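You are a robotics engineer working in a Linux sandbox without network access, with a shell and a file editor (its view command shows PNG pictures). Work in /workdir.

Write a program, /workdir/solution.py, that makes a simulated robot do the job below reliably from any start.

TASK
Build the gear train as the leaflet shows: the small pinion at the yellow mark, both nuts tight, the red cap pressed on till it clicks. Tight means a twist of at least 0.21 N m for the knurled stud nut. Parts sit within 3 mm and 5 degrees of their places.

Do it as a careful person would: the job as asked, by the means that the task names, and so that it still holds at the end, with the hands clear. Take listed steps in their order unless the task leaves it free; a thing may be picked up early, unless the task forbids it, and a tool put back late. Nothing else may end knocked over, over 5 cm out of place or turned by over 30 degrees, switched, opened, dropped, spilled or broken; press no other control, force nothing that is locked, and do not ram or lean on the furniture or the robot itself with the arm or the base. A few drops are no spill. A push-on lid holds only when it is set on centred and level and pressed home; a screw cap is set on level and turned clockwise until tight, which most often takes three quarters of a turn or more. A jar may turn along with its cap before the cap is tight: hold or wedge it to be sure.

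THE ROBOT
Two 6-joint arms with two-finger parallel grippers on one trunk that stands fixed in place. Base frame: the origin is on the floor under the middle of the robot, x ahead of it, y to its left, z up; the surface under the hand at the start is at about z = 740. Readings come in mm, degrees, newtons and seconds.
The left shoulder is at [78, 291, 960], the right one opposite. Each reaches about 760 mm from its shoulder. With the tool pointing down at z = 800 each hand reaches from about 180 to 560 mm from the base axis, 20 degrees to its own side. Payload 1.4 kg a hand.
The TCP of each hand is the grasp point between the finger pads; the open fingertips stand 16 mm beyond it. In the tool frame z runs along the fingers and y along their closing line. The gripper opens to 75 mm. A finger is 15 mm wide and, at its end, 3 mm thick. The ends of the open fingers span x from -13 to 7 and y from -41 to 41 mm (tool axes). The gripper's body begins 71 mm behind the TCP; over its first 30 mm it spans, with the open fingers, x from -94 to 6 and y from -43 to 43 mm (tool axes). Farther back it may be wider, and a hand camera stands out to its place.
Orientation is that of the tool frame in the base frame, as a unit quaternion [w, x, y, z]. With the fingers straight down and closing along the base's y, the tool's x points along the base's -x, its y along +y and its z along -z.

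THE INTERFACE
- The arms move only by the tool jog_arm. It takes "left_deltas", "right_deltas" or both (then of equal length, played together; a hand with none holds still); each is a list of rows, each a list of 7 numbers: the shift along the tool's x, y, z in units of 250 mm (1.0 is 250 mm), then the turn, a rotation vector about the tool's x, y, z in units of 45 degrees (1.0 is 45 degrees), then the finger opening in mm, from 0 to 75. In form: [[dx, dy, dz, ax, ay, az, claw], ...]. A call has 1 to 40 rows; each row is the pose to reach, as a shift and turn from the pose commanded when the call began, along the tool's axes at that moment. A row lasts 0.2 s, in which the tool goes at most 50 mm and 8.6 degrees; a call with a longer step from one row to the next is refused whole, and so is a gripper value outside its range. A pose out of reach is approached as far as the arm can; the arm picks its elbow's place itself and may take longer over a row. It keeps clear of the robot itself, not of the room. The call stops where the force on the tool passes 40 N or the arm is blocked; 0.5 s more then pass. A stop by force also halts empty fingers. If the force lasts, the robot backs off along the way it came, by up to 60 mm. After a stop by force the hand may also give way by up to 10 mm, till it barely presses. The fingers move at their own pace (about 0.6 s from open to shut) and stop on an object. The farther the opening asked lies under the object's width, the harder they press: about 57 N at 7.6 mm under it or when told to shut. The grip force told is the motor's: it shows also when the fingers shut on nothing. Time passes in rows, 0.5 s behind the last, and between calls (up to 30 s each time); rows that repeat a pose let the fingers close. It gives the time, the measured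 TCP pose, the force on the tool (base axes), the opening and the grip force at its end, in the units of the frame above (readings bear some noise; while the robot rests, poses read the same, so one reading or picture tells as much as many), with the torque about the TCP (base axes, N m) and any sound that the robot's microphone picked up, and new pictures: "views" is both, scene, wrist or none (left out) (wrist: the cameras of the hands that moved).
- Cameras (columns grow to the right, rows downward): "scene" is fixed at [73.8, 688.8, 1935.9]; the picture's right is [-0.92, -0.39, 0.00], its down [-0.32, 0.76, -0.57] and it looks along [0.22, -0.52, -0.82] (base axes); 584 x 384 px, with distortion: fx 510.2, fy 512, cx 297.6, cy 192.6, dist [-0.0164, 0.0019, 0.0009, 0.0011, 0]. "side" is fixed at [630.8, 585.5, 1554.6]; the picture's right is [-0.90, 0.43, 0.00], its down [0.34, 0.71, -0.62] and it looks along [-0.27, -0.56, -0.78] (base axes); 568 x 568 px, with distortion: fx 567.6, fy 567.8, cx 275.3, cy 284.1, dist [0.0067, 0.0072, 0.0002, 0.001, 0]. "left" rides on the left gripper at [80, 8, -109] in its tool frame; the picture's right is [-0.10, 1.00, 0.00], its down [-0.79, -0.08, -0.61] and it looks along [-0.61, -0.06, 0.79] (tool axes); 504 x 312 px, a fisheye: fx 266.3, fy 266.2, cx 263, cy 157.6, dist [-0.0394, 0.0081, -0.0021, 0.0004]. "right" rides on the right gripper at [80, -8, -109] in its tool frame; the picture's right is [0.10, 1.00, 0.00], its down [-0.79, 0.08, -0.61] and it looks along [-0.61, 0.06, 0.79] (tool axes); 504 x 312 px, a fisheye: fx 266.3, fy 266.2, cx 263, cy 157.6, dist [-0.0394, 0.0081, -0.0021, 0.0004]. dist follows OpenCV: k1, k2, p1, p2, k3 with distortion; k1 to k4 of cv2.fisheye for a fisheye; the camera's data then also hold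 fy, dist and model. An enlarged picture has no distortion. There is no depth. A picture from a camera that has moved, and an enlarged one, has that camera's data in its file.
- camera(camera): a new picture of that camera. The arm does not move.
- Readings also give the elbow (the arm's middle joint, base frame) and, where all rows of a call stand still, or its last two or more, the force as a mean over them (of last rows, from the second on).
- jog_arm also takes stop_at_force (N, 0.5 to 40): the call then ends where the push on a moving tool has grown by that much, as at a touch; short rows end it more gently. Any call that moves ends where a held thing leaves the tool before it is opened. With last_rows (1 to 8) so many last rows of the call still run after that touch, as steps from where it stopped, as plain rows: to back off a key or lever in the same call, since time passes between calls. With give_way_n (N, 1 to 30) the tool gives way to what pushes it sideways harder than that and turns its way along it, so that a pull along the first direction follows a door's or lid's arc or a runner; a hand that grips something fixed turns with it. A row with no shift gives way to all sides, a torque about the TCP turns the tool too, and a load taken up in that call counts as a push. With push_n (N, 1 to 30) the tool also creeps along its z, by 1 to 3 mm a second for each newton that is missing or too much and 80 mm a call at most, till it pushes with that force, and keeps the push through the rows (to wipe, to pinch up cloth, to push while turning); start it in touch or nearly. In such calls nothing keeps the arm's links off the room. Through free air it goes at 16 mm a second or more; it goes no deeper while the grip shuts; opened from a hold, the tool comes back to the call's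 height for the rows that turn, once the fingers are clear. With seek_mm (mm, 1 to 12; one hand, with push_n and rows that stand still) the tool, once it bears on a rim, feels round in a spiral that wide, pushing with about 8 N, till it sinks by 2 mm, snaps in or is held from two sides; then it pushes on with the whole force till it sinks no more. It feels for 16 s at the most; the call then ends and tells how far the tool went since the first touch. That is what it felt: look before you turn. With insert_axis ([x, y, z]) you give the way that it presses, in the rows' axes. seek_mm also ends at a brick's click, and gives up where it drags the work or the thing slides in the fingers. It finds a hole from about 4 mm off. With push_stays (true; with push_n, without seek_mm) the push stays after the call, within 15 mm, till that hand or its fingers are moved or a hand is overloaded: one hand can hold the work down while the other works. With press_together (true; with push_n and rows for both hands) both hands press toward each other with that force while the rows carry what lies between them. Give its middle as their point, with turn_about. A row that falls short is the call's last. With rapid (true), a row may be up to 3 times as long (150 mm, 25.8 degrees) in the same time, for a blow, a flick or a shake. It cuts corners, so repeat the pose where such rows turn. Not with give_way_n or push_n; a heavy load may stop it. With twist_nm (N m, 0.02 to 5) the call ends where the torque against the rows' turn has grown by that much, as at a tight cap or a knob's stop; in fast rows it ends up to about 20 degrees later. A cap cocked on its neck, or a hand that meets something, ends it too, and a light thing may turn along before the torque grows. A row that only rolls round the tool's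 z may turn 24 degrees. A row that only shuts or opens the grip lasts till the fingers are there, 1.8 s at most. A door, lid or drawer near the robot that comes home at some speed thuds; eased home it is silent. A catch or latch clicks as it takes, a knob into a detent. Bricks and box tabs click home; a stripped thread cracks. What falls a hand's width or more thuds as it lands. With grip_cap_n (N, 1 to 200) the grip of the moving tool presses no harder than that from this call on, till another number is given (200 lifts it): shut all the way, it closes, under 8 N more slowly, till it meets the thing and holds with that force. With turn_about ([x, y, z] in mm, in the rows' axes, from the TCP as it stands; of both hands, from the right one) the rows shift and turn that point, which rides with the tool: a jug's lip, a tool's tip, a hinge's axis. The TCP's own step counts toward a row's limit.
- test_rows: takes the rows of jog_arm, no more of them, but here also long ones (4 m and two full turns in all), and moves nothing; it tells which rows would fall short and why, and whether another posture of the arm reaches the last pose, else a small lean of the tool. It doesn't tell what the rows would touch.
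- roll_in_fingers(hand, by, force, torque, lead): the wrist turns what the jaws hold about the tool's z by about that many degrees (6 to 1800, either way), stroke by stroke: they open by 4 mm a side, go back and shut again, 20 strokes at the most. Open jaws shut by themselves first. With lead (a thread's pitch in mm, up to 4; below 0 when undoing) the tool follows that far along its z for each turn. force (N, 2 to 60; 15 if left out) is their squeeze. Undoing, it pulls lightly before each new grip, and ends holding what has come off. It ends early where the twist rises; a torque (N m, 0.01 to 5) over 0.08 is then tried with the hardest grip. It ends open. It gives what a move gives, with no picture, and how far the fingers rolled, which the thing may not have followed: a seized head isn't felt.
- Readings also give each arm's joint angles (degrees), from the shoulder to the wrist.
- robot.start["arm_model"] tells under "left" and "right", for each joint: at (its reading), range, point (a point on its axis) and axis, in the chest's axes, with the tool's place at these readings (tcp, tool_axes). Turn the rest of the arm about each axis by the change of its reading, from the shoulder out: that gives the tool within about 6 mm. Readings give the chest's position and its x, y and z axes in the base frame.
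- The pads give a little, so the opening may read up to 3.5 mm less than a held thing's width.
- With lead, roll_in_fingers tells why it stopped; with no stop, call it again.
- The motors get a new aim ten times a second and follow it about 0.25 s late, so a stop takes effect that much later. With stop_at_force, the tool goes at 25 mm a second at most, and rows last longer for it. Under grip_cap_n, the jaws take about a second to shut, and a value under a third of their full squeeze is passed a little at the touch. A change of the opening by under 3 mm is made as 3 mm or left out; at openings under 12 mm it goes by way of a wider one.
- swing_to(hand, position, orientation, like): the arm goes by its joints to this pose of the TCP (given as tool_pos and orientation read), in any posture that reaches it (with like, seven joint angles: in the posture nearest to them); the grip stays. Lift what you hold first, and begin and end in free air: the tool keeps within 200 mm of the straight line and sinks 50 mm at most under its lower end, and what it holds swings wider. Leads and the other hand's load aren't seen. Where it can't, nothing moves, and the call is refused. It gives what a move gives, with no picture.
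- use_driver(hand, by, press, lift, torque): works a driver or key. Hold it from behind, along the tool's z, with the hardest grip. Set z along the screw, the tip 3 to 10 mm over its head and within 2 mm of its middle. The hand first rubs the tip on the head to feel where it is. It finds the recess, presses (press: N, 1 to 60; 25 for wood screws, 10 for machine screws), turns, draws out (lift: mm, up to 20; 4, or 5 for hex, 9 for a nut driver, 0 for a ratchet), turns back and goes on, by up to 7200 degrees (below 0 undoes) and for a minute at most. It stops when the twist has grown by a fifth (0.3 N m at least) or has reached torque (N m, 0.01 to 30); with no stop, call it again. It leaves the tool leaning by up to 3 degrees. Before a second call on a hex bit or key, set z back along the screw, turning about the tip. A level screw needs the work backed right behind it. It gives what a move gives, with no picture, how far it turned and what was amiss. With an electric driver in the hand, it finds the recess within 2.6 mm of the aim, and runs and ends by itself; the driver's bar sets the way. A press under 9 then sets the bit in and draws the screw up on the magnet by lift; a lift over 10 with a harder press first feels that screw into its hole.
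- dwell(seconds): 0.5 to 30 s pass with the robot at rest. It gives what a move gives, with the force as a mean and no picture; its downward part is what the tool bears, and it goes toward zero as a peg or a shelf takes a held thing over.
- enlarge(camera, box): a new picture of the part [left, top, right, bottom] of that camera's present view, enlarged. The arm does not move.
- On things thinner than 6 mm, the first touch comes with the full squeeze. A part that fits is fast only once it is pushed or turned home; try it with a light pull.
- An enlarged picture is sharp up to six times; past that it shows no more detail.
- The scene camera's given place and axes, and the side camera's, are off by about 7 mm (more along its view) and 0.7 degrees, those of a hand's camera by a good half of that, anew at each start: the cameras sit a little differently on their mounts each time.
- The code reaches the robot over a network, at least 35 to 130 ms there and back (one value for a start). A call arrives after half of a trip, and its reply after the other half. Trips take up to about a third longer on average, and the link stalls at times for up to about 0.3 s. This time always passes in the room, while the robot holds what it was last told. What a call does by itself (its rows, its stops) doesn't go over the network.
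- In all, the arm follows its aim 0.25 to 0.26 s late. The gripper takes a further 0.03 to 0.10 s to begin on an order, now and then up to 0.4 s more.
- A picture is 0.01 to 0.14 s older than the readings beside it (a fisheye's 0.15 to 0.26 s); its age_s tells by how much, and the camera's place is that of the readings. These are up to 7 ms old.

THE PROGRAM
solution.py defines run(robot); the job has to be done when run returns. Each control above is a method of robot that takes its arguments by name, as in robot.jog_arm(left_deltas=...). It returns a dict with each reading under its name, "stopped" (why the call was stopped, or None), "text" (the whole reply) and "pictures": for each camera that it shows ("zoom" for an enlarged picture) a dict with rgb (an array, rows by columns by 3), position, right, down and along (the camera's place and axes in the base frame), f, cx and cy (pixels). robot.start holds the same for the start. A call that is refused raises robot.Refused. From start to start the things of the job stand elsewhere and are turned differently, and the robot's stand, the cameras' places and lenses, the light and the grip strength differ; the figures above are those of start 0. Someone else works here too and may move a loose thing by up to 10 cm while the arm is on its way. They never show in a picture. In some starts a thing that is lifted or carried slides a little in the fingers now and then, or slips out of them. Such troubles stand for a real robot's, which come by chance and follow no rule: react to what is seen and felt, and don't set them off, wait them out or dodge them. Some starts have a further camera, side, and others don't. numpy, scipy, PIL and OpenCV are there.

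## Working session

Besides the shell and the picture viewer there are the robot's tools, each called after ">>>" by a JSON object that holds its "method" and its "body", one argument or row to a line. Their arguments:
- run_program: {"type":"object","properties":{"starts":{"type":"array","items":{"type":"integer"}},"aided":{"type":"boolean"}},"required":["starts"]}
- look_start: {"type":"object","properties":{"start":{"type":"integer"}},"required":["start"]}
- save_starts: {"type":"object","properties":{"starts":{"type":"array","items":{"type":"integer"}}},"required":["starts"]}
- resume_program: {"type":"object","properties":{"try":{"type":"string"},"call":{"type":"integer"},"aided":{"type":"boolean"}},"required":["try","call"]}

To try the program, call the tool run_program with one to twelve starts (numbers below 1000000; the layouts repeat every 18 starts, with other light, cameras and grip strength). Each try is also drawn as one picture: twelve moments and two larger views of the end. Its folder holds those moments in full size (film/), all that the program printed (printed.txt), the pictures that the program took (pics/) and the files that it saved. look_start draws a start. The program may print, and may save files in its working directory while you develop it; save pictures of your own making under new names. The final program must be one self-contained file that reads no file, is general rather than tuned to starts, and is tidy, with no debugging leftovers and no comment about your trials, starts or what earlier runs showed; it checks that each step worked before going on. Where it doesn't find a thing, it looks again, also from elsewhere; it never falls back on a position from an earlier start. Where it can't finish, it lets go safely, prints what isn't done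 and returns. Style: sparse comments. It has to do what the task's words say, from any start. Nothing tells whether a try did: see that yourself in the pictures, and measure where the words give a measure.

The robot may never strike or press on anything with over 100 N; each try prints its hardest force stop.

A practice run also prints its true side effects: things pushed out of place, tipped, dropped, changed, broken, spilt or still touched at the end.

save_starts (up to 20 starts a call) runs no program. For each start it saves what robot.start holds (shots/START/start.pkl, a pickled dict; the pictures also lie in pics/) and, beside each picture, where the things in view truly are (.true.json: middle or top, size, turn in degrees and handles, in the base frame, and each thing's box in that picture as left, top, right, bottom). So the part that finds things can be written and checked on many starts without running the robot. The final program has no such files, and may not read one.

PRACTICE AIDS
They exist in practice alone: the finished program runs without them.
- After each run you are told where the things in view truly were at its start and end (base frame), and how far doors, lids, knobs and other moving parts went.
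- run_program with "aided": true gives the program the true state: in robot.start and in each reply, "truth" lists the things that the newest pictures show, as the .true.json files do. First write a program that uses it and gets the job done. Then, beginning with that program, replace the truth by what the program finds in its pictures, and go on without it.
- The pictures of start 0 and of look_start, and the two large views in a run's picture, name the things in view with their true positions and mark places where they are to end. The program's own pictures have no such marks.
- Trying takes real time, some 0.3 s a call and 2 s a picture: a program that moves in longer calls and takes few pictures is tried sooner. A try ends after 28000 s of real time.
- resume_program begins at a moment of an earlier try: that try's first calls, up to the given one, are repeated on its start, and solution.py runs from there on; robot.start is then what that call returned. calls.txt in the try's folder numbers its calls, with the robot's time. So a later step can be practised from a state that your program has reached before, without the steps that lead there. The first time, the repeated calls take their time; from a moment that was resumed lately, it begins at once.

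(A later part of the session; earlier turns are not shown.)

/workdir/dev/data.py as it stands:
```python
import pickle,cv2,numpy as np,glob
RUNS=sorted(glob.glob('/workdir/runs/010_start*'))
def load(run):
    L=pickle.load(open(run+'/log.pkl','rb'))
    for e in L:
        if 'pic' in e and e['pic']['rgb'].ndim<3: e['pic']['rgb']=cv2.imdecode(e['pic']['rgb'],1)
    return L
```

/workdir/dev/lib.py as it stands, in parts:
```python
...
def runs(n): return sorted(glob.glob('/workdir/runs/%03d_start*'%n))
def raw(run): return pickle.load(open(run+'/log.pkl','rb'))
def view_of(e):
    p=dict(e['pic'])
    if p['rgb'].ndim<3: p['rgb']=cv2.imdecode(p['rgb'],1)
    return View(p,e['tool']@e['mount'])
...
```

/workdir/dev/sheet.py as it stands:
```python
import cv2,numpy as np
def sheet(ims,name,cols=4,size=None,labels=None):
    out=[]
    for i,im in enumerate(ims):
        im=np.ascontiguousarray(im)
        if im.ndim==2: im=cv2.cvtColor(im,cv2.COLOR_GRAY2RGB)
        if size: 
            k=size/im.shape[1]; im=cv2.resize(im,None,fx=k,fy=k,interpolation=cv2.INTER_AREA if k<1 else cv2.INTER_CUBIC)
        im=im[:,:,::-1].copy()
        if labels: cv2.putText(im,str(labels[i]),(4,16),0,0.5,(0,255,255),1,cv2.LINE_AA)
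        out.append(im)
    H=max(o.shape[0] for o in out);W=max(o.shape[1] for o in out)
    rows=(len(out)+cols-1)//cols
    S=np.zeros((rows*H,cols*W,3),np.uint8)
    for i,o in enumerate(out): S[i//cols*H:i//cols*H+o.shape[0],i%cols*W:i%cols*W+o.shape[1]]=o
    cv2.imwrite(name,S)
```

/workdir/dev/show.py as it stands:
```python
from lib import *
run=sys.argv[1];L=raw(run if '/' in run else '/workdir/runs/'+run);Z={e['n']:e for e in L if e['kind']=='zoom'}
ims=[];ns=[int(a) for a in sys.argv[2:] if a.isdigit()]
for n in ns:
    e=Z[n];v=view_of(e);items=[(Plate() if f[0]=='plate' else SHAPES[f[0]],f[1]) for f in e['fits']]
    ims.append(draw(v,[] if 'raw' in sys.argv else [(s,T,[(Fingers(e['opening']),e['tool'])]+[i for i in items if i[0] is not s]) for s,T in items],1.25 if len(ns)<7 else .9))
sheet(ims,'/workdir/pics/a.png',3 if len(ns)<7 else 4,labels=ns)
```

>>> {"method": "run_program", "body": {
  "starts": [108,109,110,111,112,113]
}}

```text
start 108: the program ran to its end; ended at 1279 s after 598 calls; force stops 0; side effects: none; picture: runs/020_start108/film.png
truly, at the start (base frame, mm): bronze gear bush middle [651.0, 208.0, 761.0], turned -5.0 degrees; bronze gear bush middle [290.0, 99.0, 761.0], turned 170.0 degrees; bronze gear bush middle [586.0, -30.0, 761.0], turned -147.0 degrees; small pinion middle [442.0, 255.0, 746.0], turned 151.0 degrees; short spacer middle [475.0, 367.0, 746.0], turned 38.0 degrees; long spacer middle [269.0, 290.0, 752.0], turned -169.0 degrees; double gear middle [280.0, -184.0, 758.0], turned -4.0 degrees; brass gear middle [434.0, -398.0, 752.0], turned -122.0 degrees; orange tie bar middle [317.0, -391.0, 745.0], turned 94.0 degrees; knurled stud nut middle [444.0, 195.0, 749.0], turned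 -113.0 degrees; knurled stud nut middle [398.0, 139.0, 749.0], turned 160.0 degrees; red dust cap middle [503.0, -255.0, 748.0], turned -89.0 degrees; green gear quadrant middle [405.0, -50.0, 784.0], turned -90.0 degrees
truly, at the end (base frame, mm): bronze gear bush middle [405.0, -102.0, 783.0], turned -84.0 degrees; bronze gear bush middle [405.0, 2.0, 783.0], turned 171.0 degrees; bronze gear bush middle [405.0, -50.0, 783.0], turned -157.0 degrees; small pinion middle [405.0, 2.0, 772.0], turned 160.0 degrees; short spacer middle [405.0, -102.0, 772.0], turned -22.0 degrees; long spacer middle [405.0, 2.0, 790.0], turned -145.0 degrees; double gear middle [405.0, -50.0, 784.0], turned -6.0 degrees; brass gear middle [405.0, -102.0, 791.0], turned -62.0 degrees; orange tie bar middle [405.0, -50.0, 809.0], turned -90.0 degrees; knurled stud nut middle [405.0, 2.0, 823.0], turned -164.0 degrees; knurled stud nut middle [405.0, -102.0, 823.0], turned 111.0 degrees; red dust cap middle [405.0, -50.0, 822.0], turned -67.0 degrees; green gear quadrant middle [405.0, -50.0, 784.0], turned -90.0 degrees
fitting the bush: the plate is not where it was seen
The gear train is built.

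start 109: the program ran to its end; ended at 1303 s after 613 calls; force stops 0; side effects: none; picture: runs/020_start109/film.png
truly, at the start (base frame, mm): bronze gear bush middle [243.0, 338.0, 761.0], turned -56.0 degrees; bronze gear bush middle [254.0, 77.0, 761.0], turned -40.0 degrees; bronze gear bush middle [253.0, 285.0, 761.0], turned 18.0 degrees; small pinion middle [338.0, 226.0, 746.0], turned 132.0 degrees; short spacer middle [450.0, 16.0, 746.0], turned -11.0 degrees; long spacer middle [461.0, 121.0, 752.0], turned 171.0 degrees; double gear middle [294.0, -203.0, 758.0], turned -141.0 degrees; brass gear middle [291.0, -344.0, 752.0], turned -7.0 degrees; orange tie bar middle [398.0, -276.0, 745.0], turned -87.0 degrees; knurled stud nut middle [507.0, 161.0, 749.0], turned -91.0 degrees; knurled stud nut middle [416.0, 237.0, 749.0], turned 2.0 degrees; red dust cap middle [471.0, -198.0, 748.0], turned -13.0 degrees; green gear quadrant middle [355.0, 0.0, 784.0], turned -90.0 degrees
truly, at the end (base frame, mm): bronze gear bush middle [355.0, -52.0, 783.0], turned 73.0 degrees; bronze gear bush middle [355.0, 52.0, 783.0], turned -29.0 degrees; bronze gear bush middle [355.0, 0.0, 783.0], turned 28.0 degrees; small pinion middle [355.0, 52.0, 772.0], turned 123.0 degrees; short spacer middle [355.0, -52.0, 772.0], turned -37.0 degrees; long spacer middle [355.0, 52.0, 790.0], turned 166.0 degrees; double gear middle [355.0, 0.0, 784.0], turned -121.0 degrees; brass gear middle [356.0, -52.0, 791.0], turned 100.0 degrees; orange tie bar middle [355.0, 0.0, 809.0], turned -90.0 degrees; knurled stud nut middle [355.0, -52.0, 823.0], turned -164.0 degrees; knurled stud nut middle [355.0, 52.0, 823.0], turned -49.0 degrees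; red dust cap middle [355.0, 0.0, 822.0], turned -70.0 degrees; leaflet middle [588.0, -210.0, 873.0], turned -79.0 degrees; green gear quadrant middle [355.0, 0.0, 784.0], turned -90.0 degrees
fitting the bush: stopped in row 9 (left hand): the held thing left the tool; the comman
fitting the tie bar: stopped in row 5 (right hand): the held thing left the tool; the comma
fitting the cap: the cap was missed
The gear train is built.

start 110: the program ran to its end; ended at 1261 s after 598 calls; force stops 0; side effects: none; picture: runs/020_start110/film.png
truly, at the start (base frame, mm): bronze gear bush middle [494.0, 247.0, 761.0], turned -113.0 degrees; bronze gear bush middle [343.0, -48.0, 761.0], turned -175.0 degrees; bronze gear bush middle [339.0, 235.0, 761.0], turned 116.0 degrees; small pinion middle [352.0, 126.0, 746.0], turned 57.0 degrees; short spacer middle [325.0, -1.0, 746.0], turned 36.0 degrees; long spacer middle [545.0, 40.0, 752.0], turned -24.0 degrees; double gear middle [418.0, -194.0, 758.0], turned -146.0 degrees; brass gear middle [453.0, -397.0, 752.0], turned 41.0 degrees; orange tie bar middle [550.0, -131.0, 745.0], turned -82.0 degrees; knurled stud nut middle [429.0, 162.0, 749.0], turned -55.0 degrees; knurled stud nut middle [711.0, 283.0, 749.0], turned -127.0 degrees; red dust cap middle [562.0, -260.0, 748.0], turned -75.0 degrees; green gear quadrant middle [455.0, 0.0, 784.0], turned -90.0 degrees
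truly, at the end (base frame, mm): bronze gear bush middle [455.0, 52.0, 783.0], turned -137.0 degrees; bronze gear bush middle [455.0, -52.0, 783.0], turned 167.0 degrees; bronze gear bush middle [455.0, 0.0, 783.0], turned 98.0 degrees; small pinion middle [454.0, 52.0, 772.0], turned 47.0 degrees; short spacer middle [455.0, -52.0, 772.0], turned 8.0 degrees; long spacer middle [454.0, 52.0, 790.0], turned -52.0 degrees; double gear middle [455.0, 0.0, 784.0], turned -104.0 degrees; brass gear middle [455.0, -53.0, 791.0], turned 101.0 degrees; orange tie bar middle [455.0, 0.0, 809.0], turned -90.0 degrees; knurled stud nut middle [455.0, 52.0, 823.0], turned -88.0 degrees; knurled stud nut middle [455.0, -52.0, 823.0], turned 164.0 degrees; red dust cap middle [455.0, 0.0, 822.0], turned -43.0 degrees; leaflet middle [688.0, -197.0, 873.0], turned -63.0 degrees
The gear train is built.

start 111: the program ran to its end; ended at 361 s after 150 calls; force stops 0; side effects: none; picture: runs/020_start111/film.png
truly, at the start (base frame, mm): bronze gear bush middle [461.0, -35.0, 761.0], turned -62.0 degrees; bronze gear bush middle [191.0, -104.0, 761.0], turned 16.0 degrees; bronze gear bush middle [287.0, 239.0, 761.0], turned 84.0 degrees; small pinion middle [329.0, 61.0, 746.0], turned 67.0 degrees; short spacer middle [388.0, -21.0, 746.0], turned -89.0 degrees; long spacer middle [430.0, 233.0, 752.0], turned 33.0 degrees; double gear middle [237.0, -287.0, 758.0], turned -177.0 degrees; brass gear middle [259.0, -453.0, 752.0], turned -117.0 degrees; orange tie bar middle [445.0, -422.0, 745.0], turned -139.0 degrees; knurled stud nut middle [388.0, 177.0, 749.0], turned -135.0 degrees; knurled stud nut middle [476.0, 20.0, 749.0], turned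 -107.0 degrees; red dust cap middle [409.0, -273.0, 748.0], turned 81.0 degrees; green gear quadrant middle [305.0, -100.0, 784.0], turned -90.0 degrees; leaflet middle [657.0, -73.0, 873.0], turned -95.0 degrees
truly, at the end (base frame, mm): bronze gear bush middle [305.0, -48.0, 783.0], turned -29.0 degrees; bronze gear bush middle [191.0, -104.0, 761.0], turned 16.0 degrees; bronze gear bush middle [305.0, -100.0, 783.0], turned 50.0 degrees; small pinion middle [329.0, 61.0, 746.0], turned 67.0 degrees; short spacer middle [388.0, -21.0, 746.0], turned -89.0 degrees; long spacer middle [430.0, 233.0, 752.0], turned 33.0 degrees; double gear middle [237.0, -287.0, 758.0], turned -177.0 degrees; brass gear middle [259.0, -453.0, 752.0], turned -117.0 degrees; orange tie bar middle [445.0, -422.0, 745.0], turned -139.0 degrees; knurled stud nut middle [388.0, 177.0, 749.0], turned -135.0 degrees; knurled stud nut middle [476.0, 20.0, 749.0], turned -107.0 degrees; red dust cap middle [409.0, -273.0, 748.0], turned 81.0 degrees; green gear quadrant middle [305.0, -100.0, 784.0], turned -90.0 degrees
fitting the bush: the bush is not where it was seen
fitting the bush: the bush is not where it was seen
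fitting the bush: the bush is not where it was seen
fitting the bush: the bush is not where it was seen
fitting the bush: the bush is not where it was seen
fitting the bush: the bush is not where it was seen
fitting the bush: the bush is not where it was seen
fitting the bush: the bush is not where it was seen
fitting the bush: the bush is not where it was seen
fitting the bush: the bush is not where it was seen
fitting the bush: the bush is not where it was seen
fitting the bush: the bush is not where it was seen
fitting the bush: the bush is not where it was seen
fitting the bush: the bush is not where it was seen
fitting the bush: the bush is not where it was seen
fitting the bush: the bush is not where it was seen
Stopped: fitting the bush did not work out. Not fitted: bush, pinion, short spacer, double gear, long spacer, brass gear, tie bar, nut, nut, cap.

start 112: the program ran to its end; ended at 1306 s after 587 calls; force stops 0; side effects: none; picture: runs/020_start112/film.png
truly, at the start (base frame, mm): bronze gear bush middle [594.0, 261.0, 761.0], turned 93.0 degrees; bronze gear bush middle [312.0, -21.0, 761.0], turned -85.0 degrees; bronze gear bush middle [302.0, 179.0, 761.0], turned -141.0 degrees; small pinion middle [528.0, 64.0, 746.0], turned 143.0 degrees; short spacer middle [256.0, 232.0, 746.0], turned 6.0 degrees; long spacer middle [507.0, 276.0, 752.0], turned -58.0 degrees; double gear middle [335.0, -245.0, 758.0], turned -66.0 degrees; brass gear middle [414.0, -373.0, 752.0], turned -173.0 degrees; orange tie bar middle [556.0, -382.0, 745.0], turned -153.0 degrees; knurled stud nut middle [596.0, 17.0, 749.0], turned -129.0 degrees; knurled stud nut middle [511.0, 128.0, 749.0], turned 104.0 degrees; red dust cap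 middle [566.0, -171.0, 748.0], turned -19.0 degrees; green gear quadrant middle [405.0, -50.0, 784.0], turned -90.0 degrees
truly, at the end (base frame, mm): bronze gear bush middle [405.0, 2.0, 783.0], turned 46.0 degrees; bronze gear bush middle [405.0, -102.0, 783.0], turned -123.0 degrees; bronze gear bush middle [405.0, -50.0, 783.0], turned -143.0 degrees; small pinion middle [405.0, 2.0, 772.0], turned 86.0 degrees; short spacer middle [405.0, -102.0, 772.0], turned 25.0 degrees; long spacer middle [405.0, 2.0, 790.0], turned -120.0 degrees; double gear middle [405.0, -50.0, 784.0], turned -12.0 degrees; brass gear middle [405.0, -102.0, 791.0], turned -90.0 degrees; orange tie bar middle [405.0, -50.0, 809.0], turned -90.0 degrees; knurled stud nut middle [405.0, -102.0, 823.0], turned -135.0 degrees; knurled stud nut middle [405.0, 2.0, 823.0], turned 65.0 degrees; red dust cap middle [405.0, -50.0, 822.0], turned 1.0 degrees; green gear quadrant middle [405.0, -50.0, 784.0], turned -90.0 degrees
fitting the bush: the bush is not where it was seen
The gear train is built.

start 113: the program ran to its end; ended at 1360 s after 606 calls; force stops 0; side effects: none; picture: runs/020_start113/film.png
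truly, at the start (base frame, mm): bronze gear bush middle [256.0, 78.0, 761.0], turned -109.0 degrees; bronze gear bush middle [257.0, 370.0, 761.0], turned 12.0 degrees; bronze gear bush middle [416.0, 450.0, 761.0], turned 21.0 degrees; small pinion middle [257.0, 158.0, 746.0], turned -83.0 degrees; short spacer middle [343.0, 244.0, 746.0], turned 66.0 degrees; long spacer middle [449.0, 116.0, 752.0], turned 9.0 degrees; double gear middle [257.0, -238.0, 758.0], turned 8.0 degrees; brass gear middle [245.0, -384.0, 752.0], turned -88.0 degrees; orange tie bar middle [482.0, -88.0, 745.0], turned -126.0 degrees; knurled stud nut middle [448.0, 172.0, 749.0], turned 112.0 degrees; knurled stud nut middle [418.0, 245.0, 749.0], turned -113.0 degrees; red dust cap middle [436.0, -201.0, 748.0], turned 133.0 degrees; green gear quadrant middle [355.0, 0.0, 784.0], turned -90.0 degrees; leaflet middle [706.0, 20.0, 873.0], turned -100.0 degrees
truly, at the end (base frame, mm): bronze gear bush middle [355.0, 0.0, 783.0], turned -89.0 degrees; bronze gear bush middle [355.0, -52.0, 783.0], turned -99.0 degrees; bronze gear bush middle [355.0, 52.0, 783.0], turned -49.0 degrees; small pinion middle [355.0, 52.0, 772.0], turned -63.0 degrees; short spacer middle [355.0, -52.0, 772.0], turned 22.0 degrees; long spacer middle [355.0, 52.0, 790.0], turned -10.0 degrees; double gear middle [355.0, 0.0, 784.0], turned 5.0 degrees; brass gear middle [355.0, -52.0, 791.0], turned 53.0 degrees; orange tie bar middle [355.0, 0.0, 809.0], turned -90.0 degrees; knurled stud nut middle [355.0, -52.0, 823.0], turned 60.0 degrees; knurled stud nut middle [355.0, 52.0, 823.0], turned 150.0 degrees; red dust cap middle [355.0, 0.0, 822.0], turned 168.0 degrees; green gear quadrant middle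 [355.0, 0.0, 784.0], turned -90.0 degrees
fitting the nut: the nut lies otherwise than planned for
fitting the nut: stopped in row 6 (left hand): the held thing left the tool; the comman
fitting the nut: the nut is not where it was seen
fitting the nut: stopped in row 8 (left hand): the held thing left the tool; the comman
fitting the nut: stopped in row 8 (left hand): the held thing left the tool; the comman
The gear train is built.
```

```bash
cd /workdir; tail -32 runs/020_start109/trace.txt | cut -c1-200; grep -l leaflet shots/*/pics/*.true.json | head -40; python - <<'E'
import glob,json
for k in range(18):
    for f in glob.glob(f'/workdir/shots/{k}/pics/*.true.json'):
        for t in json.load(open(f))['things']:
            if 'leaf' in t['name']: print(k,t)
E
```

```text
 1226 c573 p133    return [-2.66 -2.3  -3.87] 5.92
 1228 c574 p133    return [-0.58 -0.79 -0.82] 1.45
 1232 c576 p133   reply left stopped in row 9 (left hand): the torque grew by the amount asked; the commanded pose is now the measured one ['stopped in row 9 (left hand): the torque grew by the amount
 1232 c576 p133    stroke 28 -0.09 [2.89 1.32 1.93] 28.89 -0.08 [-2.1  1.3 -0.6] 26.40
 1237 c581 p135 plate 0.90 281 [ 0.85 -0.49  0.47] [-0.01 -0.35 -0.14]
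 1237 c581 p135 SEATED nut 0.22 0.95 [-0.09 -0.    0.07] [-0.37 -0.13] 0.00 [ 0.09 -0.15  0.29]
 1237 c581 p135 PLAN cap 3.76 right [12.91 44.02 95.72 27.19 -2.05  1.32] [44.12 34.55 92.73 39.53 -2.81 -0.43]
 1248 c584 p136 loose cap 0.25 0.86 [-4.83 -4.71 -0.44] -0.44 [-1.28  1.26 -0.38]
 1256 c587 p136 at grasp [-14.36   0.14 -12.24] [-2.8 -0.5  7.1]
 1259 c588 p136 gripped 0.00 38.90 [-5.72 -0.62 -2.61]
 1259 c588 p136 SETBACK the cap was missed
 1266 c592 p137 found again cap 0.22 [-15.87   5.72   0.44]
 1266 c592 p137 PLAN cap 3.76 right [ 13.68  40.61 102.19  24.17  -1.86   2.07] [44.12 34.55 92.73 39.53 -2.81 -0.43]
 1271 c594 p138 loose cap 0.27 0.80 [ 0.95 -0.83 -0.32] -0.32 [-0.78  1.15 -0.45]
 1276 c596 p138 at grasp [ 0.11 -0.99 -0.09] [ 0.6 -0.4 -0.1]
 1279 c597 p138 gripped 17.80 21.20 [ 0.23 -0.37  0.48]
 1285 c600 p139 held cap 0.19 0.97 [-0.21  0.14 -0.12] [-0.03  0.07  0.01] 17.80
 1285 c601 p140 plate 0.77 207 [ 0.65  0.03 -0.58] [0.04 0.22 0.03]
 1285 c601 p140 off [-0.12  0.01  0.37] [-0.02 -0.02] 0.08 miss [-0.26 -0.82  0.45] [ 0.32  0.78  0.33 -0.16  0.3   0.59]
 1285 c601 p140    at [-0.12  0.01 14.47] [-0.02 -0.02] [-0.3 -0.3  0.9]
 1287 c602 p140    at [0.63 0.65 0.88] [-0.13 -0.01] [ 0.3 -0.7  3.5]
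 1287 c602 p140 checkpoint 602
 1287 c602 p140    at [0.63 0.65 0.88] [-0.13 -0.01] [ 0.3 -0.7  3.5]
 1288 c603 p140    at [0.22 0.2  0.36] [0.03 0.17] [-0.5 -0.8  6.9]
 1288 c603 p140 cap 4 0.36
 1290 c604 p140    at [ 0.05 -0.46 -0.23] [0.06 0.28] [-0.7 -0.8  8.9]
 1290 c604 p140 cap 8 -0.23
 1292 c605 p140   reply right None ['heard: snap']
 1292 c605 p140    at [ 0.06 -1.12 -1.49] [-0.03  0.42] [-0.2 -0.3 11.7]
 1292 c605 p140 cap 11 -1.49
 1298 c611 p142 plate 0.83 202 [-0.11 -0.05  0.29] [ 0.1   0.08 -0.03]
 1298 c611 p142 SEATED cap 0.26 0.88 [-0.04  0.08  0.33] [0.34 0.71] -0.01 [-0.66  1.12 -0.47]
shots/17/pics/000_left.true.json
shots/17/pics/000_right.true.json
shots/17/pics/000_scene.true.json
shots/17/pics/000_side.true.json
shots/3/pics/000_left.true.json
shots/3/pics/000_right.true.json
shots/3/pics/000_scene.true.json
shots/3/pics/000_side.true.json
shots/5/pics/000_left.true.json
shots/5/pics/000_right.true.json
shots/5/pics/000_scene.true.json
shots/5/pics/000_side.true.json
shots/6/pics/000_left.true.json
shots/6/pics/000_right.true.json
shots/6/pics/000_scene.true.json
shots/6/pics/000_side.true.json
shots/7/pics/000_left.true.json
shots/7/pics/000_right.true.json
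shots/7/pics/000_scene.true.json
shots/7/pics/000_side.true.json
shots/8/pics/000_left.true.json
shots/8/pics/000_right.true.json
shots/8/pics/000_scene.true.json
shots/8/pics/000_side.true.json
3 {'name': 'leaflet', 'centre': [657.0, -73.0, 873.0], 'size': [420.0, 193.0, 265.0], 'yaw': -95.0, 'tilt': 0, 'foot_top_z': [740.0, 1005.0], 'box': [409, 173, 569, 453]}
3 {'name': 'leaflet', 'centre': [657.0, -73.0, 873.0], 'size': [420.0, 193.0, 265.0], 'yaw': -95.0, 'tilt': 0, 'foot_top_z': [740.0, 1005.0], 'box': [347, 5, 514, 197]}
3 {'name': 'leaflet', 'centre': [657.0, -73.0, 873.0], 'size': [420.0, 193.0, 265.0], 'yaw': -95.0, 'tilt': 0, 'foot_top_z': [740.0, 1005.0], 'box': [184, 170, 403, 340]}
3 {'name': 'leaflet', 'centre': [657.0, -73.0, 873.0], 'size': [420.0, 193.0, 265.0], 'yaw': -95.0, 'tilt': 0, 'foot_top_z': [740.0, 1005.0], 'box': [80, 174, 307, 338]}
5 {'name': 'leaflet', 'centre': [706.0, 20.0, 873.0], 'size': [420.0, 193.0, 265.0], 'yaw': -100.0, 'tilt': 0, 'foot_top_z': [740.0, 1005.0], 'box': [-18, 70, 158, 339]}
5 {'name': 'leaflet', 'centre': [706.0, 20.0, 873.0], 'size': [420.0, 193.0, 265.0], 'yaw': -100.0, 'tilt': 0, 'foot_top_z': [740.0, 1005.0], 'box': [389, 101, 586, 369]}
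5 {'name': 'leaflet', 'centre': [706.0, 20.0, 873.0], 'size': [420.0, 193.0, 265.0], 'yaw': -100.0, 'tilt': 0, 'foot_top_z': [740.0, 1005.0], 'box': [174, 185, 415, 364]}
5 {'name': 'leaflet', 'centre': [706.0, 20.0, 873.0], 'size': [420.0, 193.0, 265.0], 'yaw': -100.0, 'tilt': 0, 'foot_top_z': [740.0, 1005.0], 'box': [67, 184, 300, 350]}
6 {'name': 'leaflet', 'centre': [699.0, -73.0, 873.0], 'size': [420.0, 193.0, 265.0], 'yaw': -98.0, 'tilt': 0, 'foot_top_z': [740.0, 1005.0], 'box': [70, 111, 249, 321]}
6 {'name': 'leaflet', 'centre': [699.0, -73.0, 873.0], 'size': [420.0, 193.0, 265.0], 'yaw': -98.0, 'tilt': 0, 'foot_top_z': [740.0, 1005.0], 'box': [61, 178, 247, 374]}
6 {'name': 'leaflet', 'centre': [699.0, -73.0, 873.0], 'size': [420.0, 193.0, 265.0], 'yaw': -98.0, 'tilt': 0, 'foot_top_z': [740.0, 1005.0], 'box': [125, 179, 384, 342]}
6 {'name': 'leaflet', 'centre': [699.0, -73.0, 873.0], 'size': [420.0, 193.0, 265.0], 'yaw': -98.0, 'tilt': 0, 'foot_top_z': [740.0, 1005.0], 'box': [119, 196, 318, 327]}
7 {'name': 'leaflet', 'centre': [685.0, -61.0, 873.0], 'size': [420.0, 193.0, 265.0], 'yaw': -91.0, 'tilt': 0, 'foot_top_z': [740.0, 1005.0], 'box': [12, 95, 219, 343]}
7 {'name': 'leaflet', 'centre': [685.0, -61.0, 873.0], 'size': [420.0, 193.0, 265.0], 'yaw': -91.0, 'tilt': 0, 'foot_top_z': [740.0, 1005.0], 'box': [356, 48, 543, 233]}
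7 {'name': 'leaflet', 'centre': [685.0, -61.0, 873.0], 'size': [420.0, 193.0, 265.0], 'yaw': -91.0, 'tilt': 0, 'foot_top_z': [740.0, 1005.0], 'box': [112, 193, 331, 344]}
7 {'name': 'leaflet', 'centre': [685.0, -61.0, 873.0], 'size': [420.0, 193.0, 265.0], 'yaw': -91.0, 'tilt': 0, 'foot_top_z': [740.0, 1005.0], 'box': [80, 186, 280, 348]}
8 {'name': 'leaflet', 'centre': [667.0, -134.0, 873.0], 'size': [420.0, 193.0, 265.0], 'yaw': -92.0, 'tilt': 0, 'foot_top_z': [740.0, 1005.0], 'box': [382, 142, 569, 400]}
8 {'name': 'leaflet', 'centre': [667.0, -134.0, 873.0], 'size': [420.0, 193.0, 265.0], 'yaw': -92.0, 'tilt': 0, 'foot_top_z': [740.0, 1005.0], 'box': [319, 145, 503, 391]}
8 {'name': 'leaflet', 'centre': [667.0, -134.0, 873.0], 'size': [420.0, 193.0, 265.0], 'yaw': -92.0, 'tilt': 0, 'foot_top_z': [740.0, 1005.0], 'box': [75, 182, 313, 347]}
8 {'name': 'leaflet', 'centre': [667.0, -134.0, 873.0], 'size': [420.0, 193.0, 265.0], 'yaw': -92.0, 'tilt': 0, 'foot_top_z': [740.0, 1005.0], 'box': [24, 178, 224, 346]}
17 {'name': 'leaflet', 'centre': [727.0, -114.0, 873.0], 'size': [420.0, 193.0, 265.0], 'yaw': -92.0, 'tilt': 0, 'foot_top_z': [740.0, 1005.0], 'box': [-18, 34, 207, 343]}
17 {'name': 'leaflet', 'centre': [727.0, -114.0, 873.0], 'size': [420.0, 193.0, 265.0], 'yaw': -92.0, 'tilt': 0, 'foot_top_z': [740.0, 1005.0], 'box': [327, 40, 514, 262]}
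17 {'name': 'leaflet', 'centre': [727.0, -114.0, 873.0], 'size': [420.0, 193.0, 265.0], 'yaw': -92.0, 'tilt': 0, 'foot_top_z': [740.0, 1005.0], 'box': [109, 194, 356, 347]}
17 {'name': 'leaflet', 'centre': [727.0, -114.0, 873.0], 'size': [420.0, 193.0, 265.0], 'yaw': -92.0, 'tilt': 0, 'foot_top_z': [740.0, 1005.0], 'box': [80, 197, 266, 346]}
```

View /workdir/runs/020_start110/film.png

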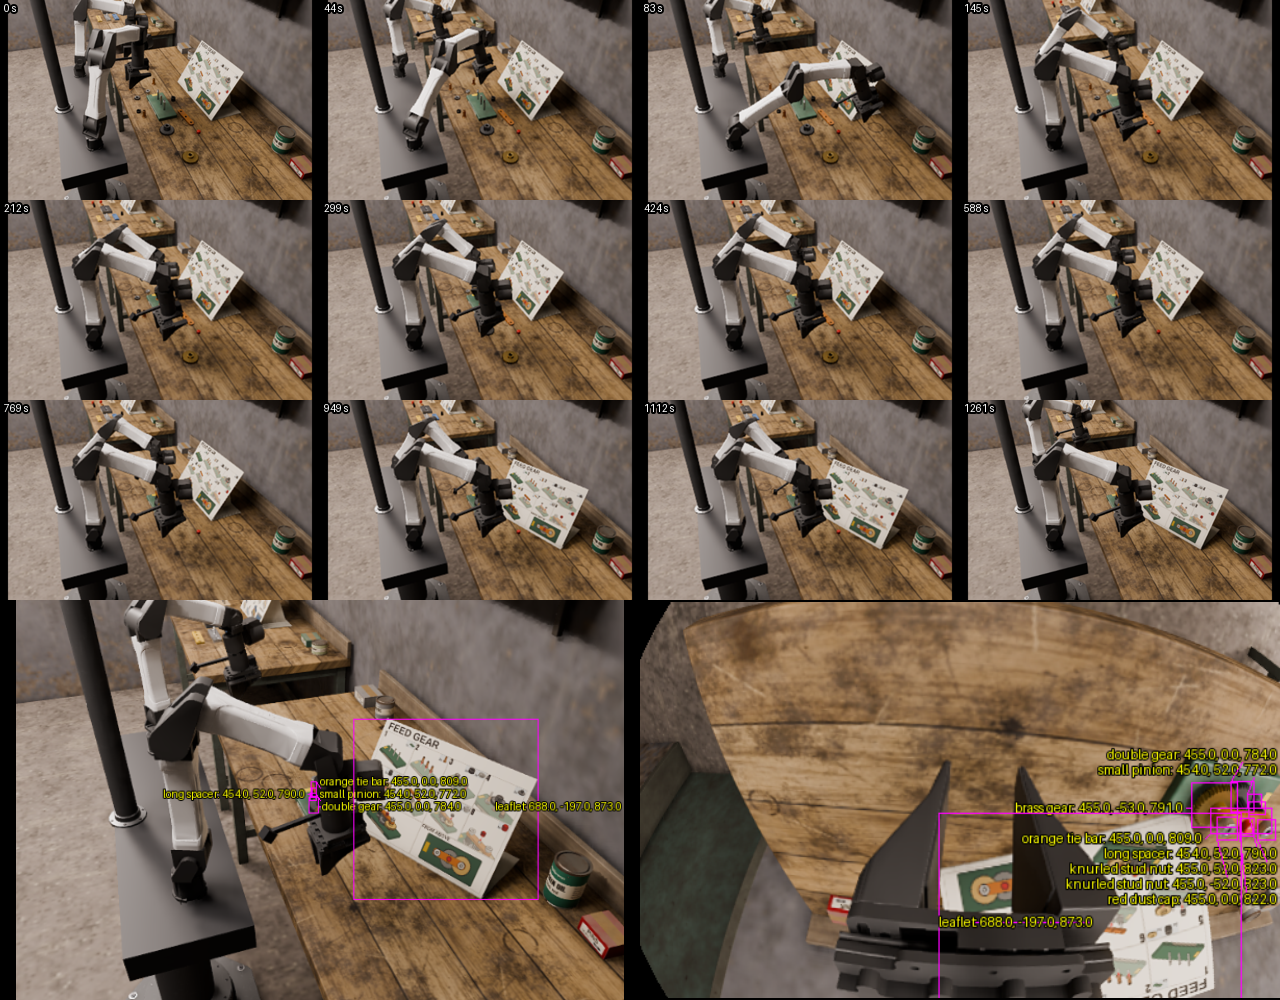

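```bash
cd /workdir; grep -n -E "SETBACK|loose|found again|PLAN" runs/020_start111/trace.txt | sed -n 5,16p | cut -c1-200; grep -B8 -A6 SETBACK runs/020_start108/trace.txt | cut -c1-200; grep -E "survey" runs/020*/trace.txt | cut -c1-330
```

```text
41:  206 c86 p34 PLAN bush 5.44 right [ 49.39  21.23 131.67  29.85  -1.36  26.41] [ 29.02  27.54 114.84  40.52  -1.29   6.3 ]
42:  217 c89 p35 loose bush 0.07 0.30 [-1.41  0.86  0.34] 0.34 [-0.97  0.37 -0.65]
43:  217 c89 p35 SETBACK the bush is not where it was seen
44:  222 c91 p36 found again bush 0.21 [-1.85  0.26  0.  ]
45:  222 c91 p36 PLAN bush 5.46 right [ 49.71  21.07 131.93  29.75  -1.37  26.73] [ 29.02  27.54 114.84  40.52  -1.29   6.3 ]
46:  227 c93 p37 loose bush 0.05 0.24 [0.53 0.21 0.23] 0.23 [-0.83  0.36 -0.6 ]
47:  227 c93 p37 SETBACK the bush is not where it was seen
48:  231 c95 p38 found again bush 0.19 [ 0.72 -0.16  0.  ]
49:  231 c95 p38 PLAN bush 5.45 right [ 49.58  21.13 131.84  29.78  -1.36  26.6 ] [ 29.02  27.54 114.84  40.52  -1.29   6.3 ]
50:  236 c97 p39 loose bush 0.07 0.27 [0.05 0.52 0.34] 0.34 [-0.89  0.37 -0.66]
51:  236 c97 p39 SETBACK the bush is not where it was seen
52:  240 c99 p40 found again bush 0.21 [-0.01 -0.29  0.  ]
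  244 c107 p44 held bush 0.24 0.96 [-0.56  0.04  0.27] [ 0.01 -0.06 -0.  ] 14.80
  244 c108 p45 plate 0.56 605 [ 0.02 -1.87 -1.35] [0.15 0.54 0.12]
  244 c108 p45 off [-0.7   1.43  3.86] [-0.75 -0.12] -0.02 miss [-1.52  0.8  -1.77] [ 0.15  0.81 -0.1   0.15  0.23  0.22]
  247 c110 p46 held bush 0.24 0.96 [ 0.04  0.01 -0.03] [ 0.02  0.06 -0.01] 14.80
  247 c111 p47 plate 0.51 602 [ 0.16 -0.12 -0.09] [ 0.11 -0.1   0.09]
  247 c111 p47 off [ 0.92 -0.88  3.06] [-0.21  0.13] 0.16 miss [-2.49 -0.83 -1.84] [0.23 0.86 0.09 0.05 0.35 0.38]
  250 c113 p48 held bush 0.24 0.95 [-0.01  0.   -0.02] [ 0.01 -0.04 -0.01] 14.80
  250 c114 p49 plate 0.43 563 [-0.25 -0.32  1.13] [0.42 0.12 0.44]
  250 c114 p49 SETBACK the plate is not where it was seen
  272 c125 p51 plate left 0.83 653 [404.68 -47.33 762.06] [-0.04 -0.09  0.22]
  272 c125 p51 PLAN bush 1.86 right [ 54.37  37.87 101.49  25.64   1.92   0.28] [ 30.69  33.65 103.11  28.21   0.33  -4.47]
  284 c128 p52 loose bush 0.27 0.88 [0.9  6.59 0.69] 0.49 [-0.43  0.17 -0.3 ]
  292 c131 p52 at grasp [-1.    0.29 -0.85] [0.  0.  0.2]
  294 c132 p52 gripped 14.80 37.80 [0.25 0.2  0.14]
  299 c135 p53 held bush 0.23 0.97 [-0.16  0.1   0.07] [-0.11 -0.48  0.03] 14.80
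runs/020_start108/trace.txt:  133 c51 p24 survey 12 tie bar 317,-389 0.31; brass gear 434,-396 0.22; double gear 281,-180 0.19; long spacer 267,294 0.28; short spacer 473,371 0.25; pinion 440,258 0.25; nut 396,143 0.24; nut 442,198 0.24; bush 288,102 0.23; bush 584,-26 0.21; bush 649,212 0.21; cap 503,-252 0.20;
runs/020_start109/trace.txt:  132 c51 p24 survey 12 brass gear 299,-349 0.30; tie bar 406,-281 0.28; double gear 303,-206 0.18; pinion 350,219 0.27; long spacer 470,113 0.26; bush 263,280 0.26; short spacer 461,9 0.25; bush 265,71 0.25; nut 516,152 0.25; bush 254,333 0.24; cap 479,-206 0.24; nut 424,231 0.24;
runs/020_start110/trace.txt:  137 c51 p24 survey 12 tie bar 540,-130 0.29; brass gear 440,-399 0.25; double gear 409,-194 0.19; pinion 341,127 0.29; bush 334,-45 0.27; short spacer 317,2 0.25; long spacer 536,41 0.25; cap 549,-264 0.24; bush 481,249 0.23; nut 419,164 0.23; nut 699,283 0.22; bush 328,235 0.22;
runs/020_start111/trace.txt:  133 c51 p24 survey 12 double gear 252,-288 0.29; tie bar 457,-424 0.29; brass gear 272,-454 0.28; short spacer 401,-22 0.26; long spacer 445,233 0.26; nut 489,23 0.24; pinion 344,63 0.24; nut 403,177 0.24; bush 304,245 0.24; bush 203,-102 0.22; cap 423,-274 0.22; bush 473,-36 0.21;
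runs/020_start112/trace.txt:  139 c51 p24 survey 12 tie bar 545,-387 0.29; double gear 324,-249 0.27; brass gear 402,-377 0.26; bush 304,-22 0.28; short spacer 250,231 0.28; long spacer 503,275 0.25; cap 557,-175 0.25; nut 586,11 0.24; nut 505,125 0.24; pinion 519,59 0.20; bush 588,258 0.20; bush 295,178 0.20;
runs/020_start113/trace.txt:  144 c53 p25 survey 12 tie bar 476,-95 0.28; brass gear 234,-392 0.27; double gear 247,-239 0.27; pinion 254,156 0.28; short spacer 341,244 0.27; nut 445,168 0.26; bush 417,447 0.25; long spacer 445,114 0.24; nut 415,243 0.24; cap 427,-207 0.22; bush 257,369 0.21; bush 252,76 0.20;
```

```bash
cd /workdir; python dev/show.py 020_start111 35 36 37 && cp pics/a.png pics/b.png; python dev/show.py 020_start108 44 45 47 48 49 51
```

```text
(no output)
```

View /workdir/pics/b.png

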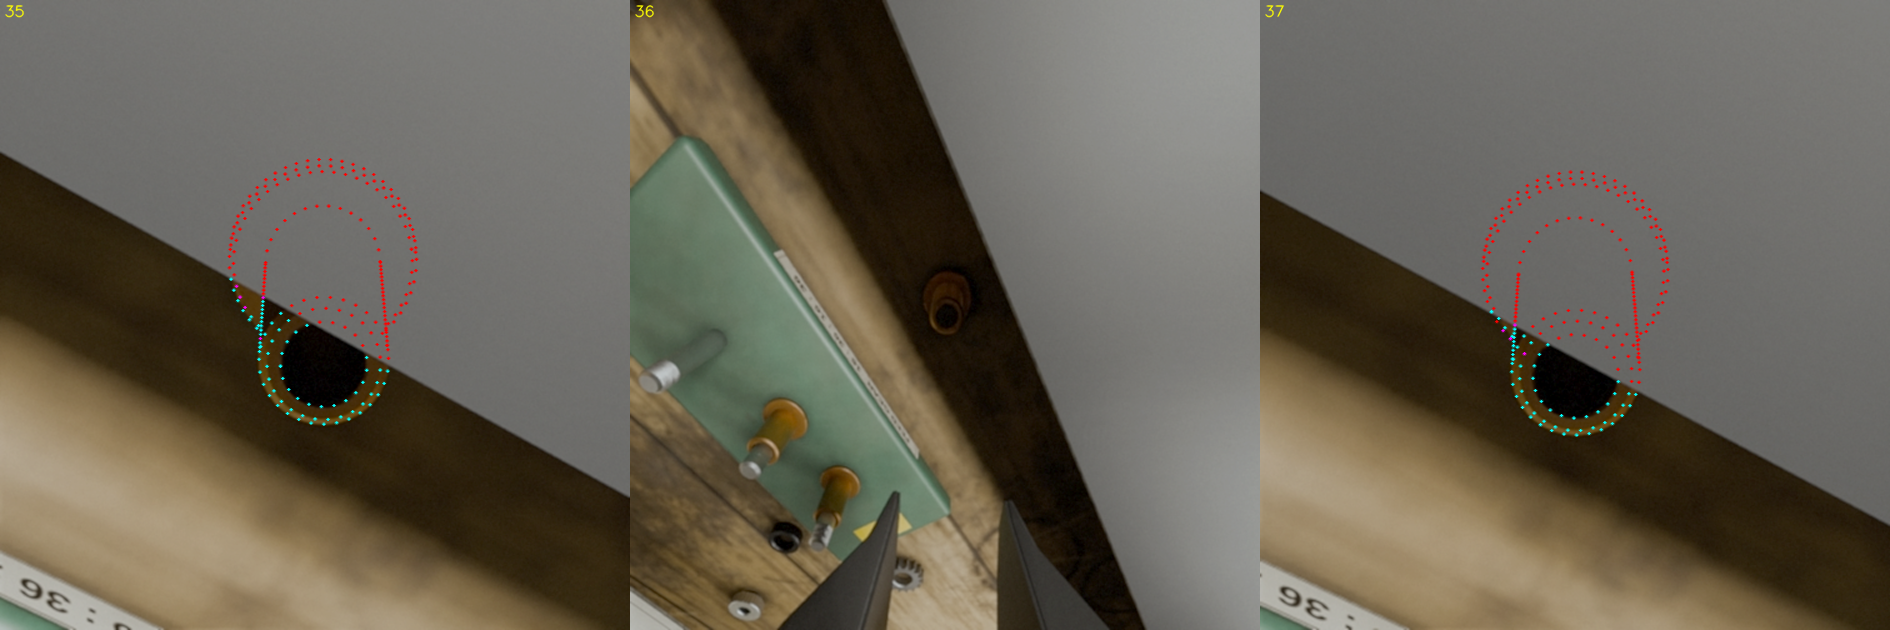

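View /workdir/pics/a.png

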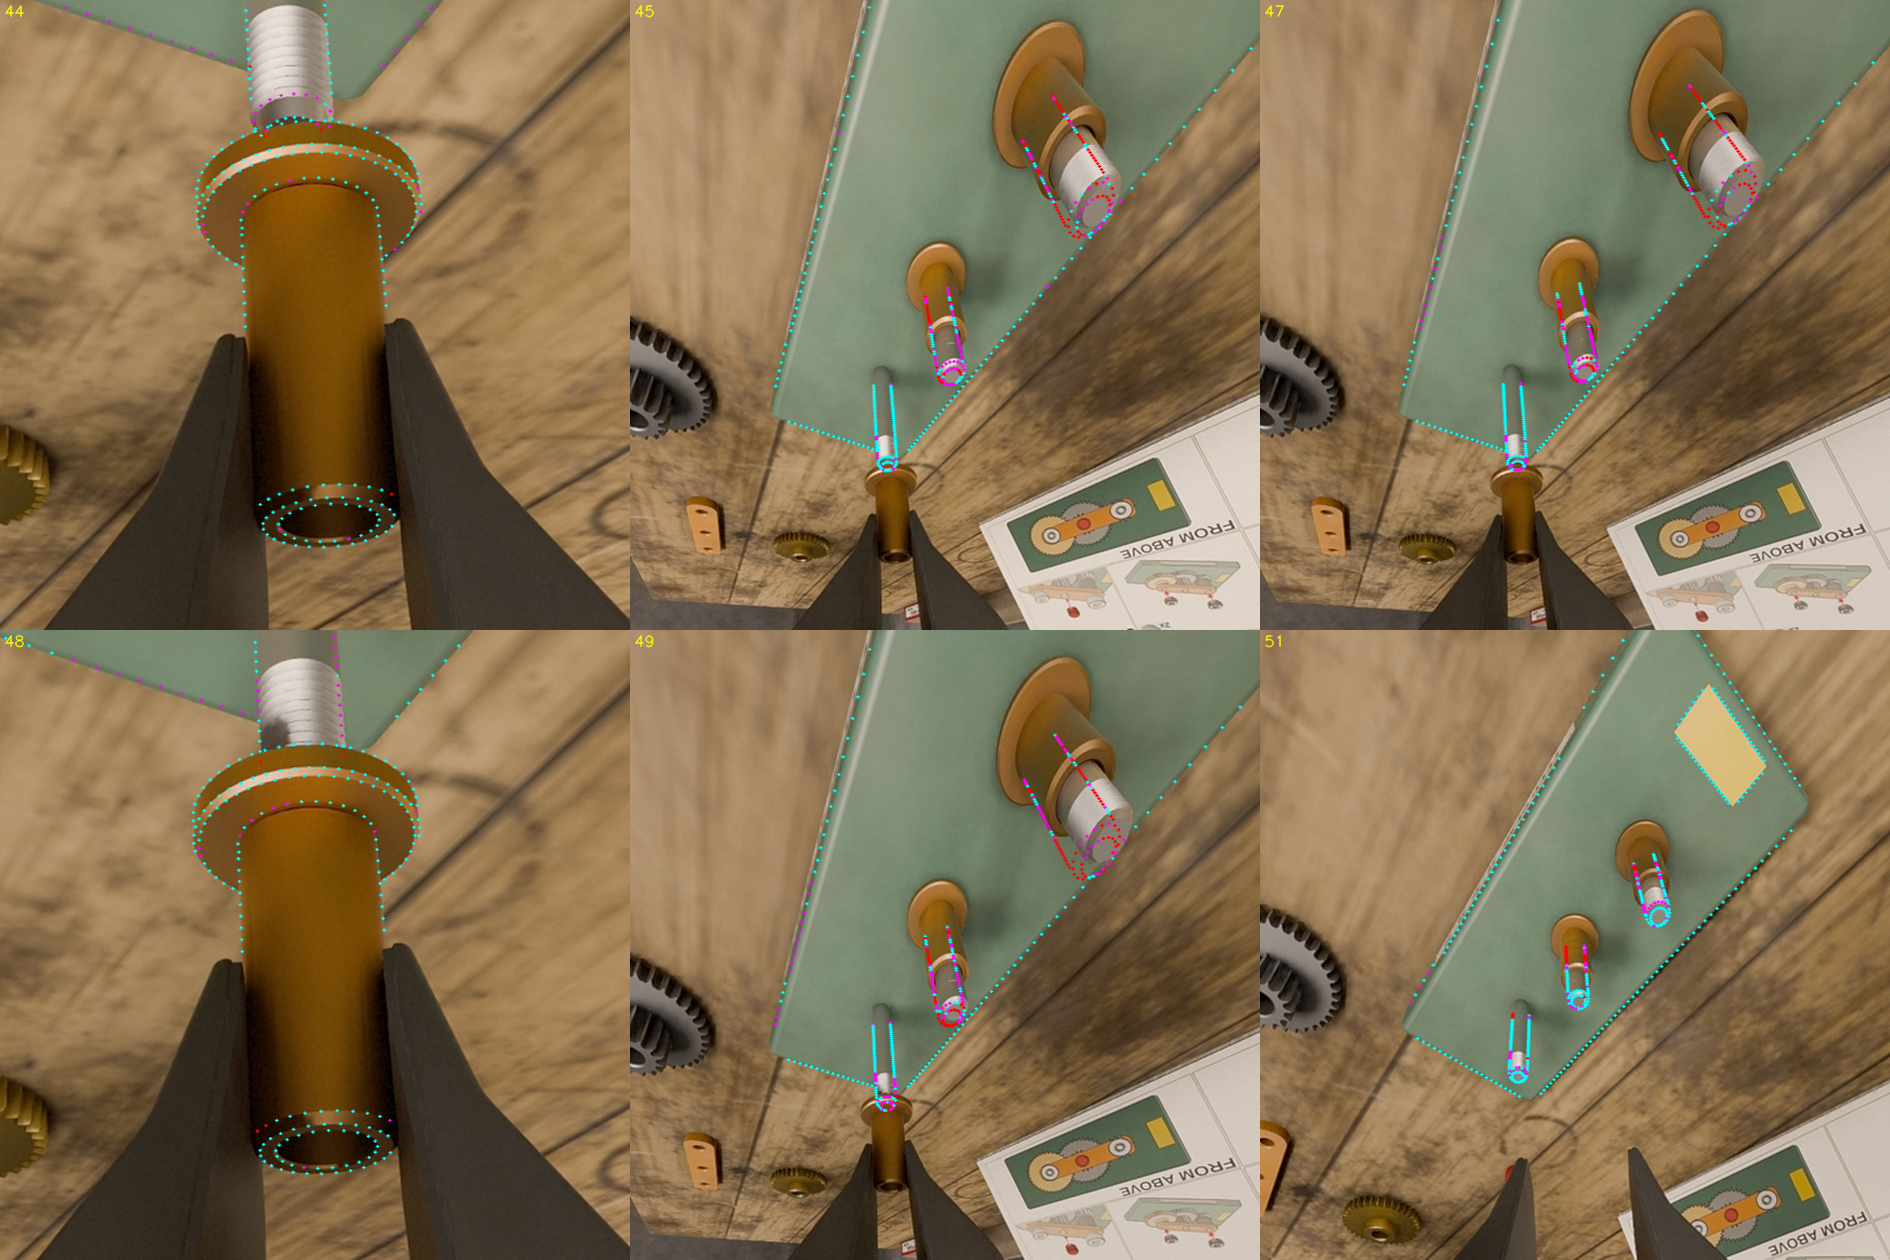

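```bash
cd /workdir; cat > dev/t40.py <<'E'
from lib import *
ims=[];lab=[]
for r in runs(20)+runs(17)[:2]:
    Z={e['n']:e for e in raw(r) if e['kind']=='zoom'}
    for n in (3,7,11):
        ims.append(cv2.resize(view_of(Z[n]).rgb,(310,310),interpolation=cv2.INTER_AREA));lab.append(r[-3:]+':%d'%n)
sheet(ims,'/workdir/pics/a.png',6,labels=lab)
E
python dev/t40.py
```

```text
(no output)
```

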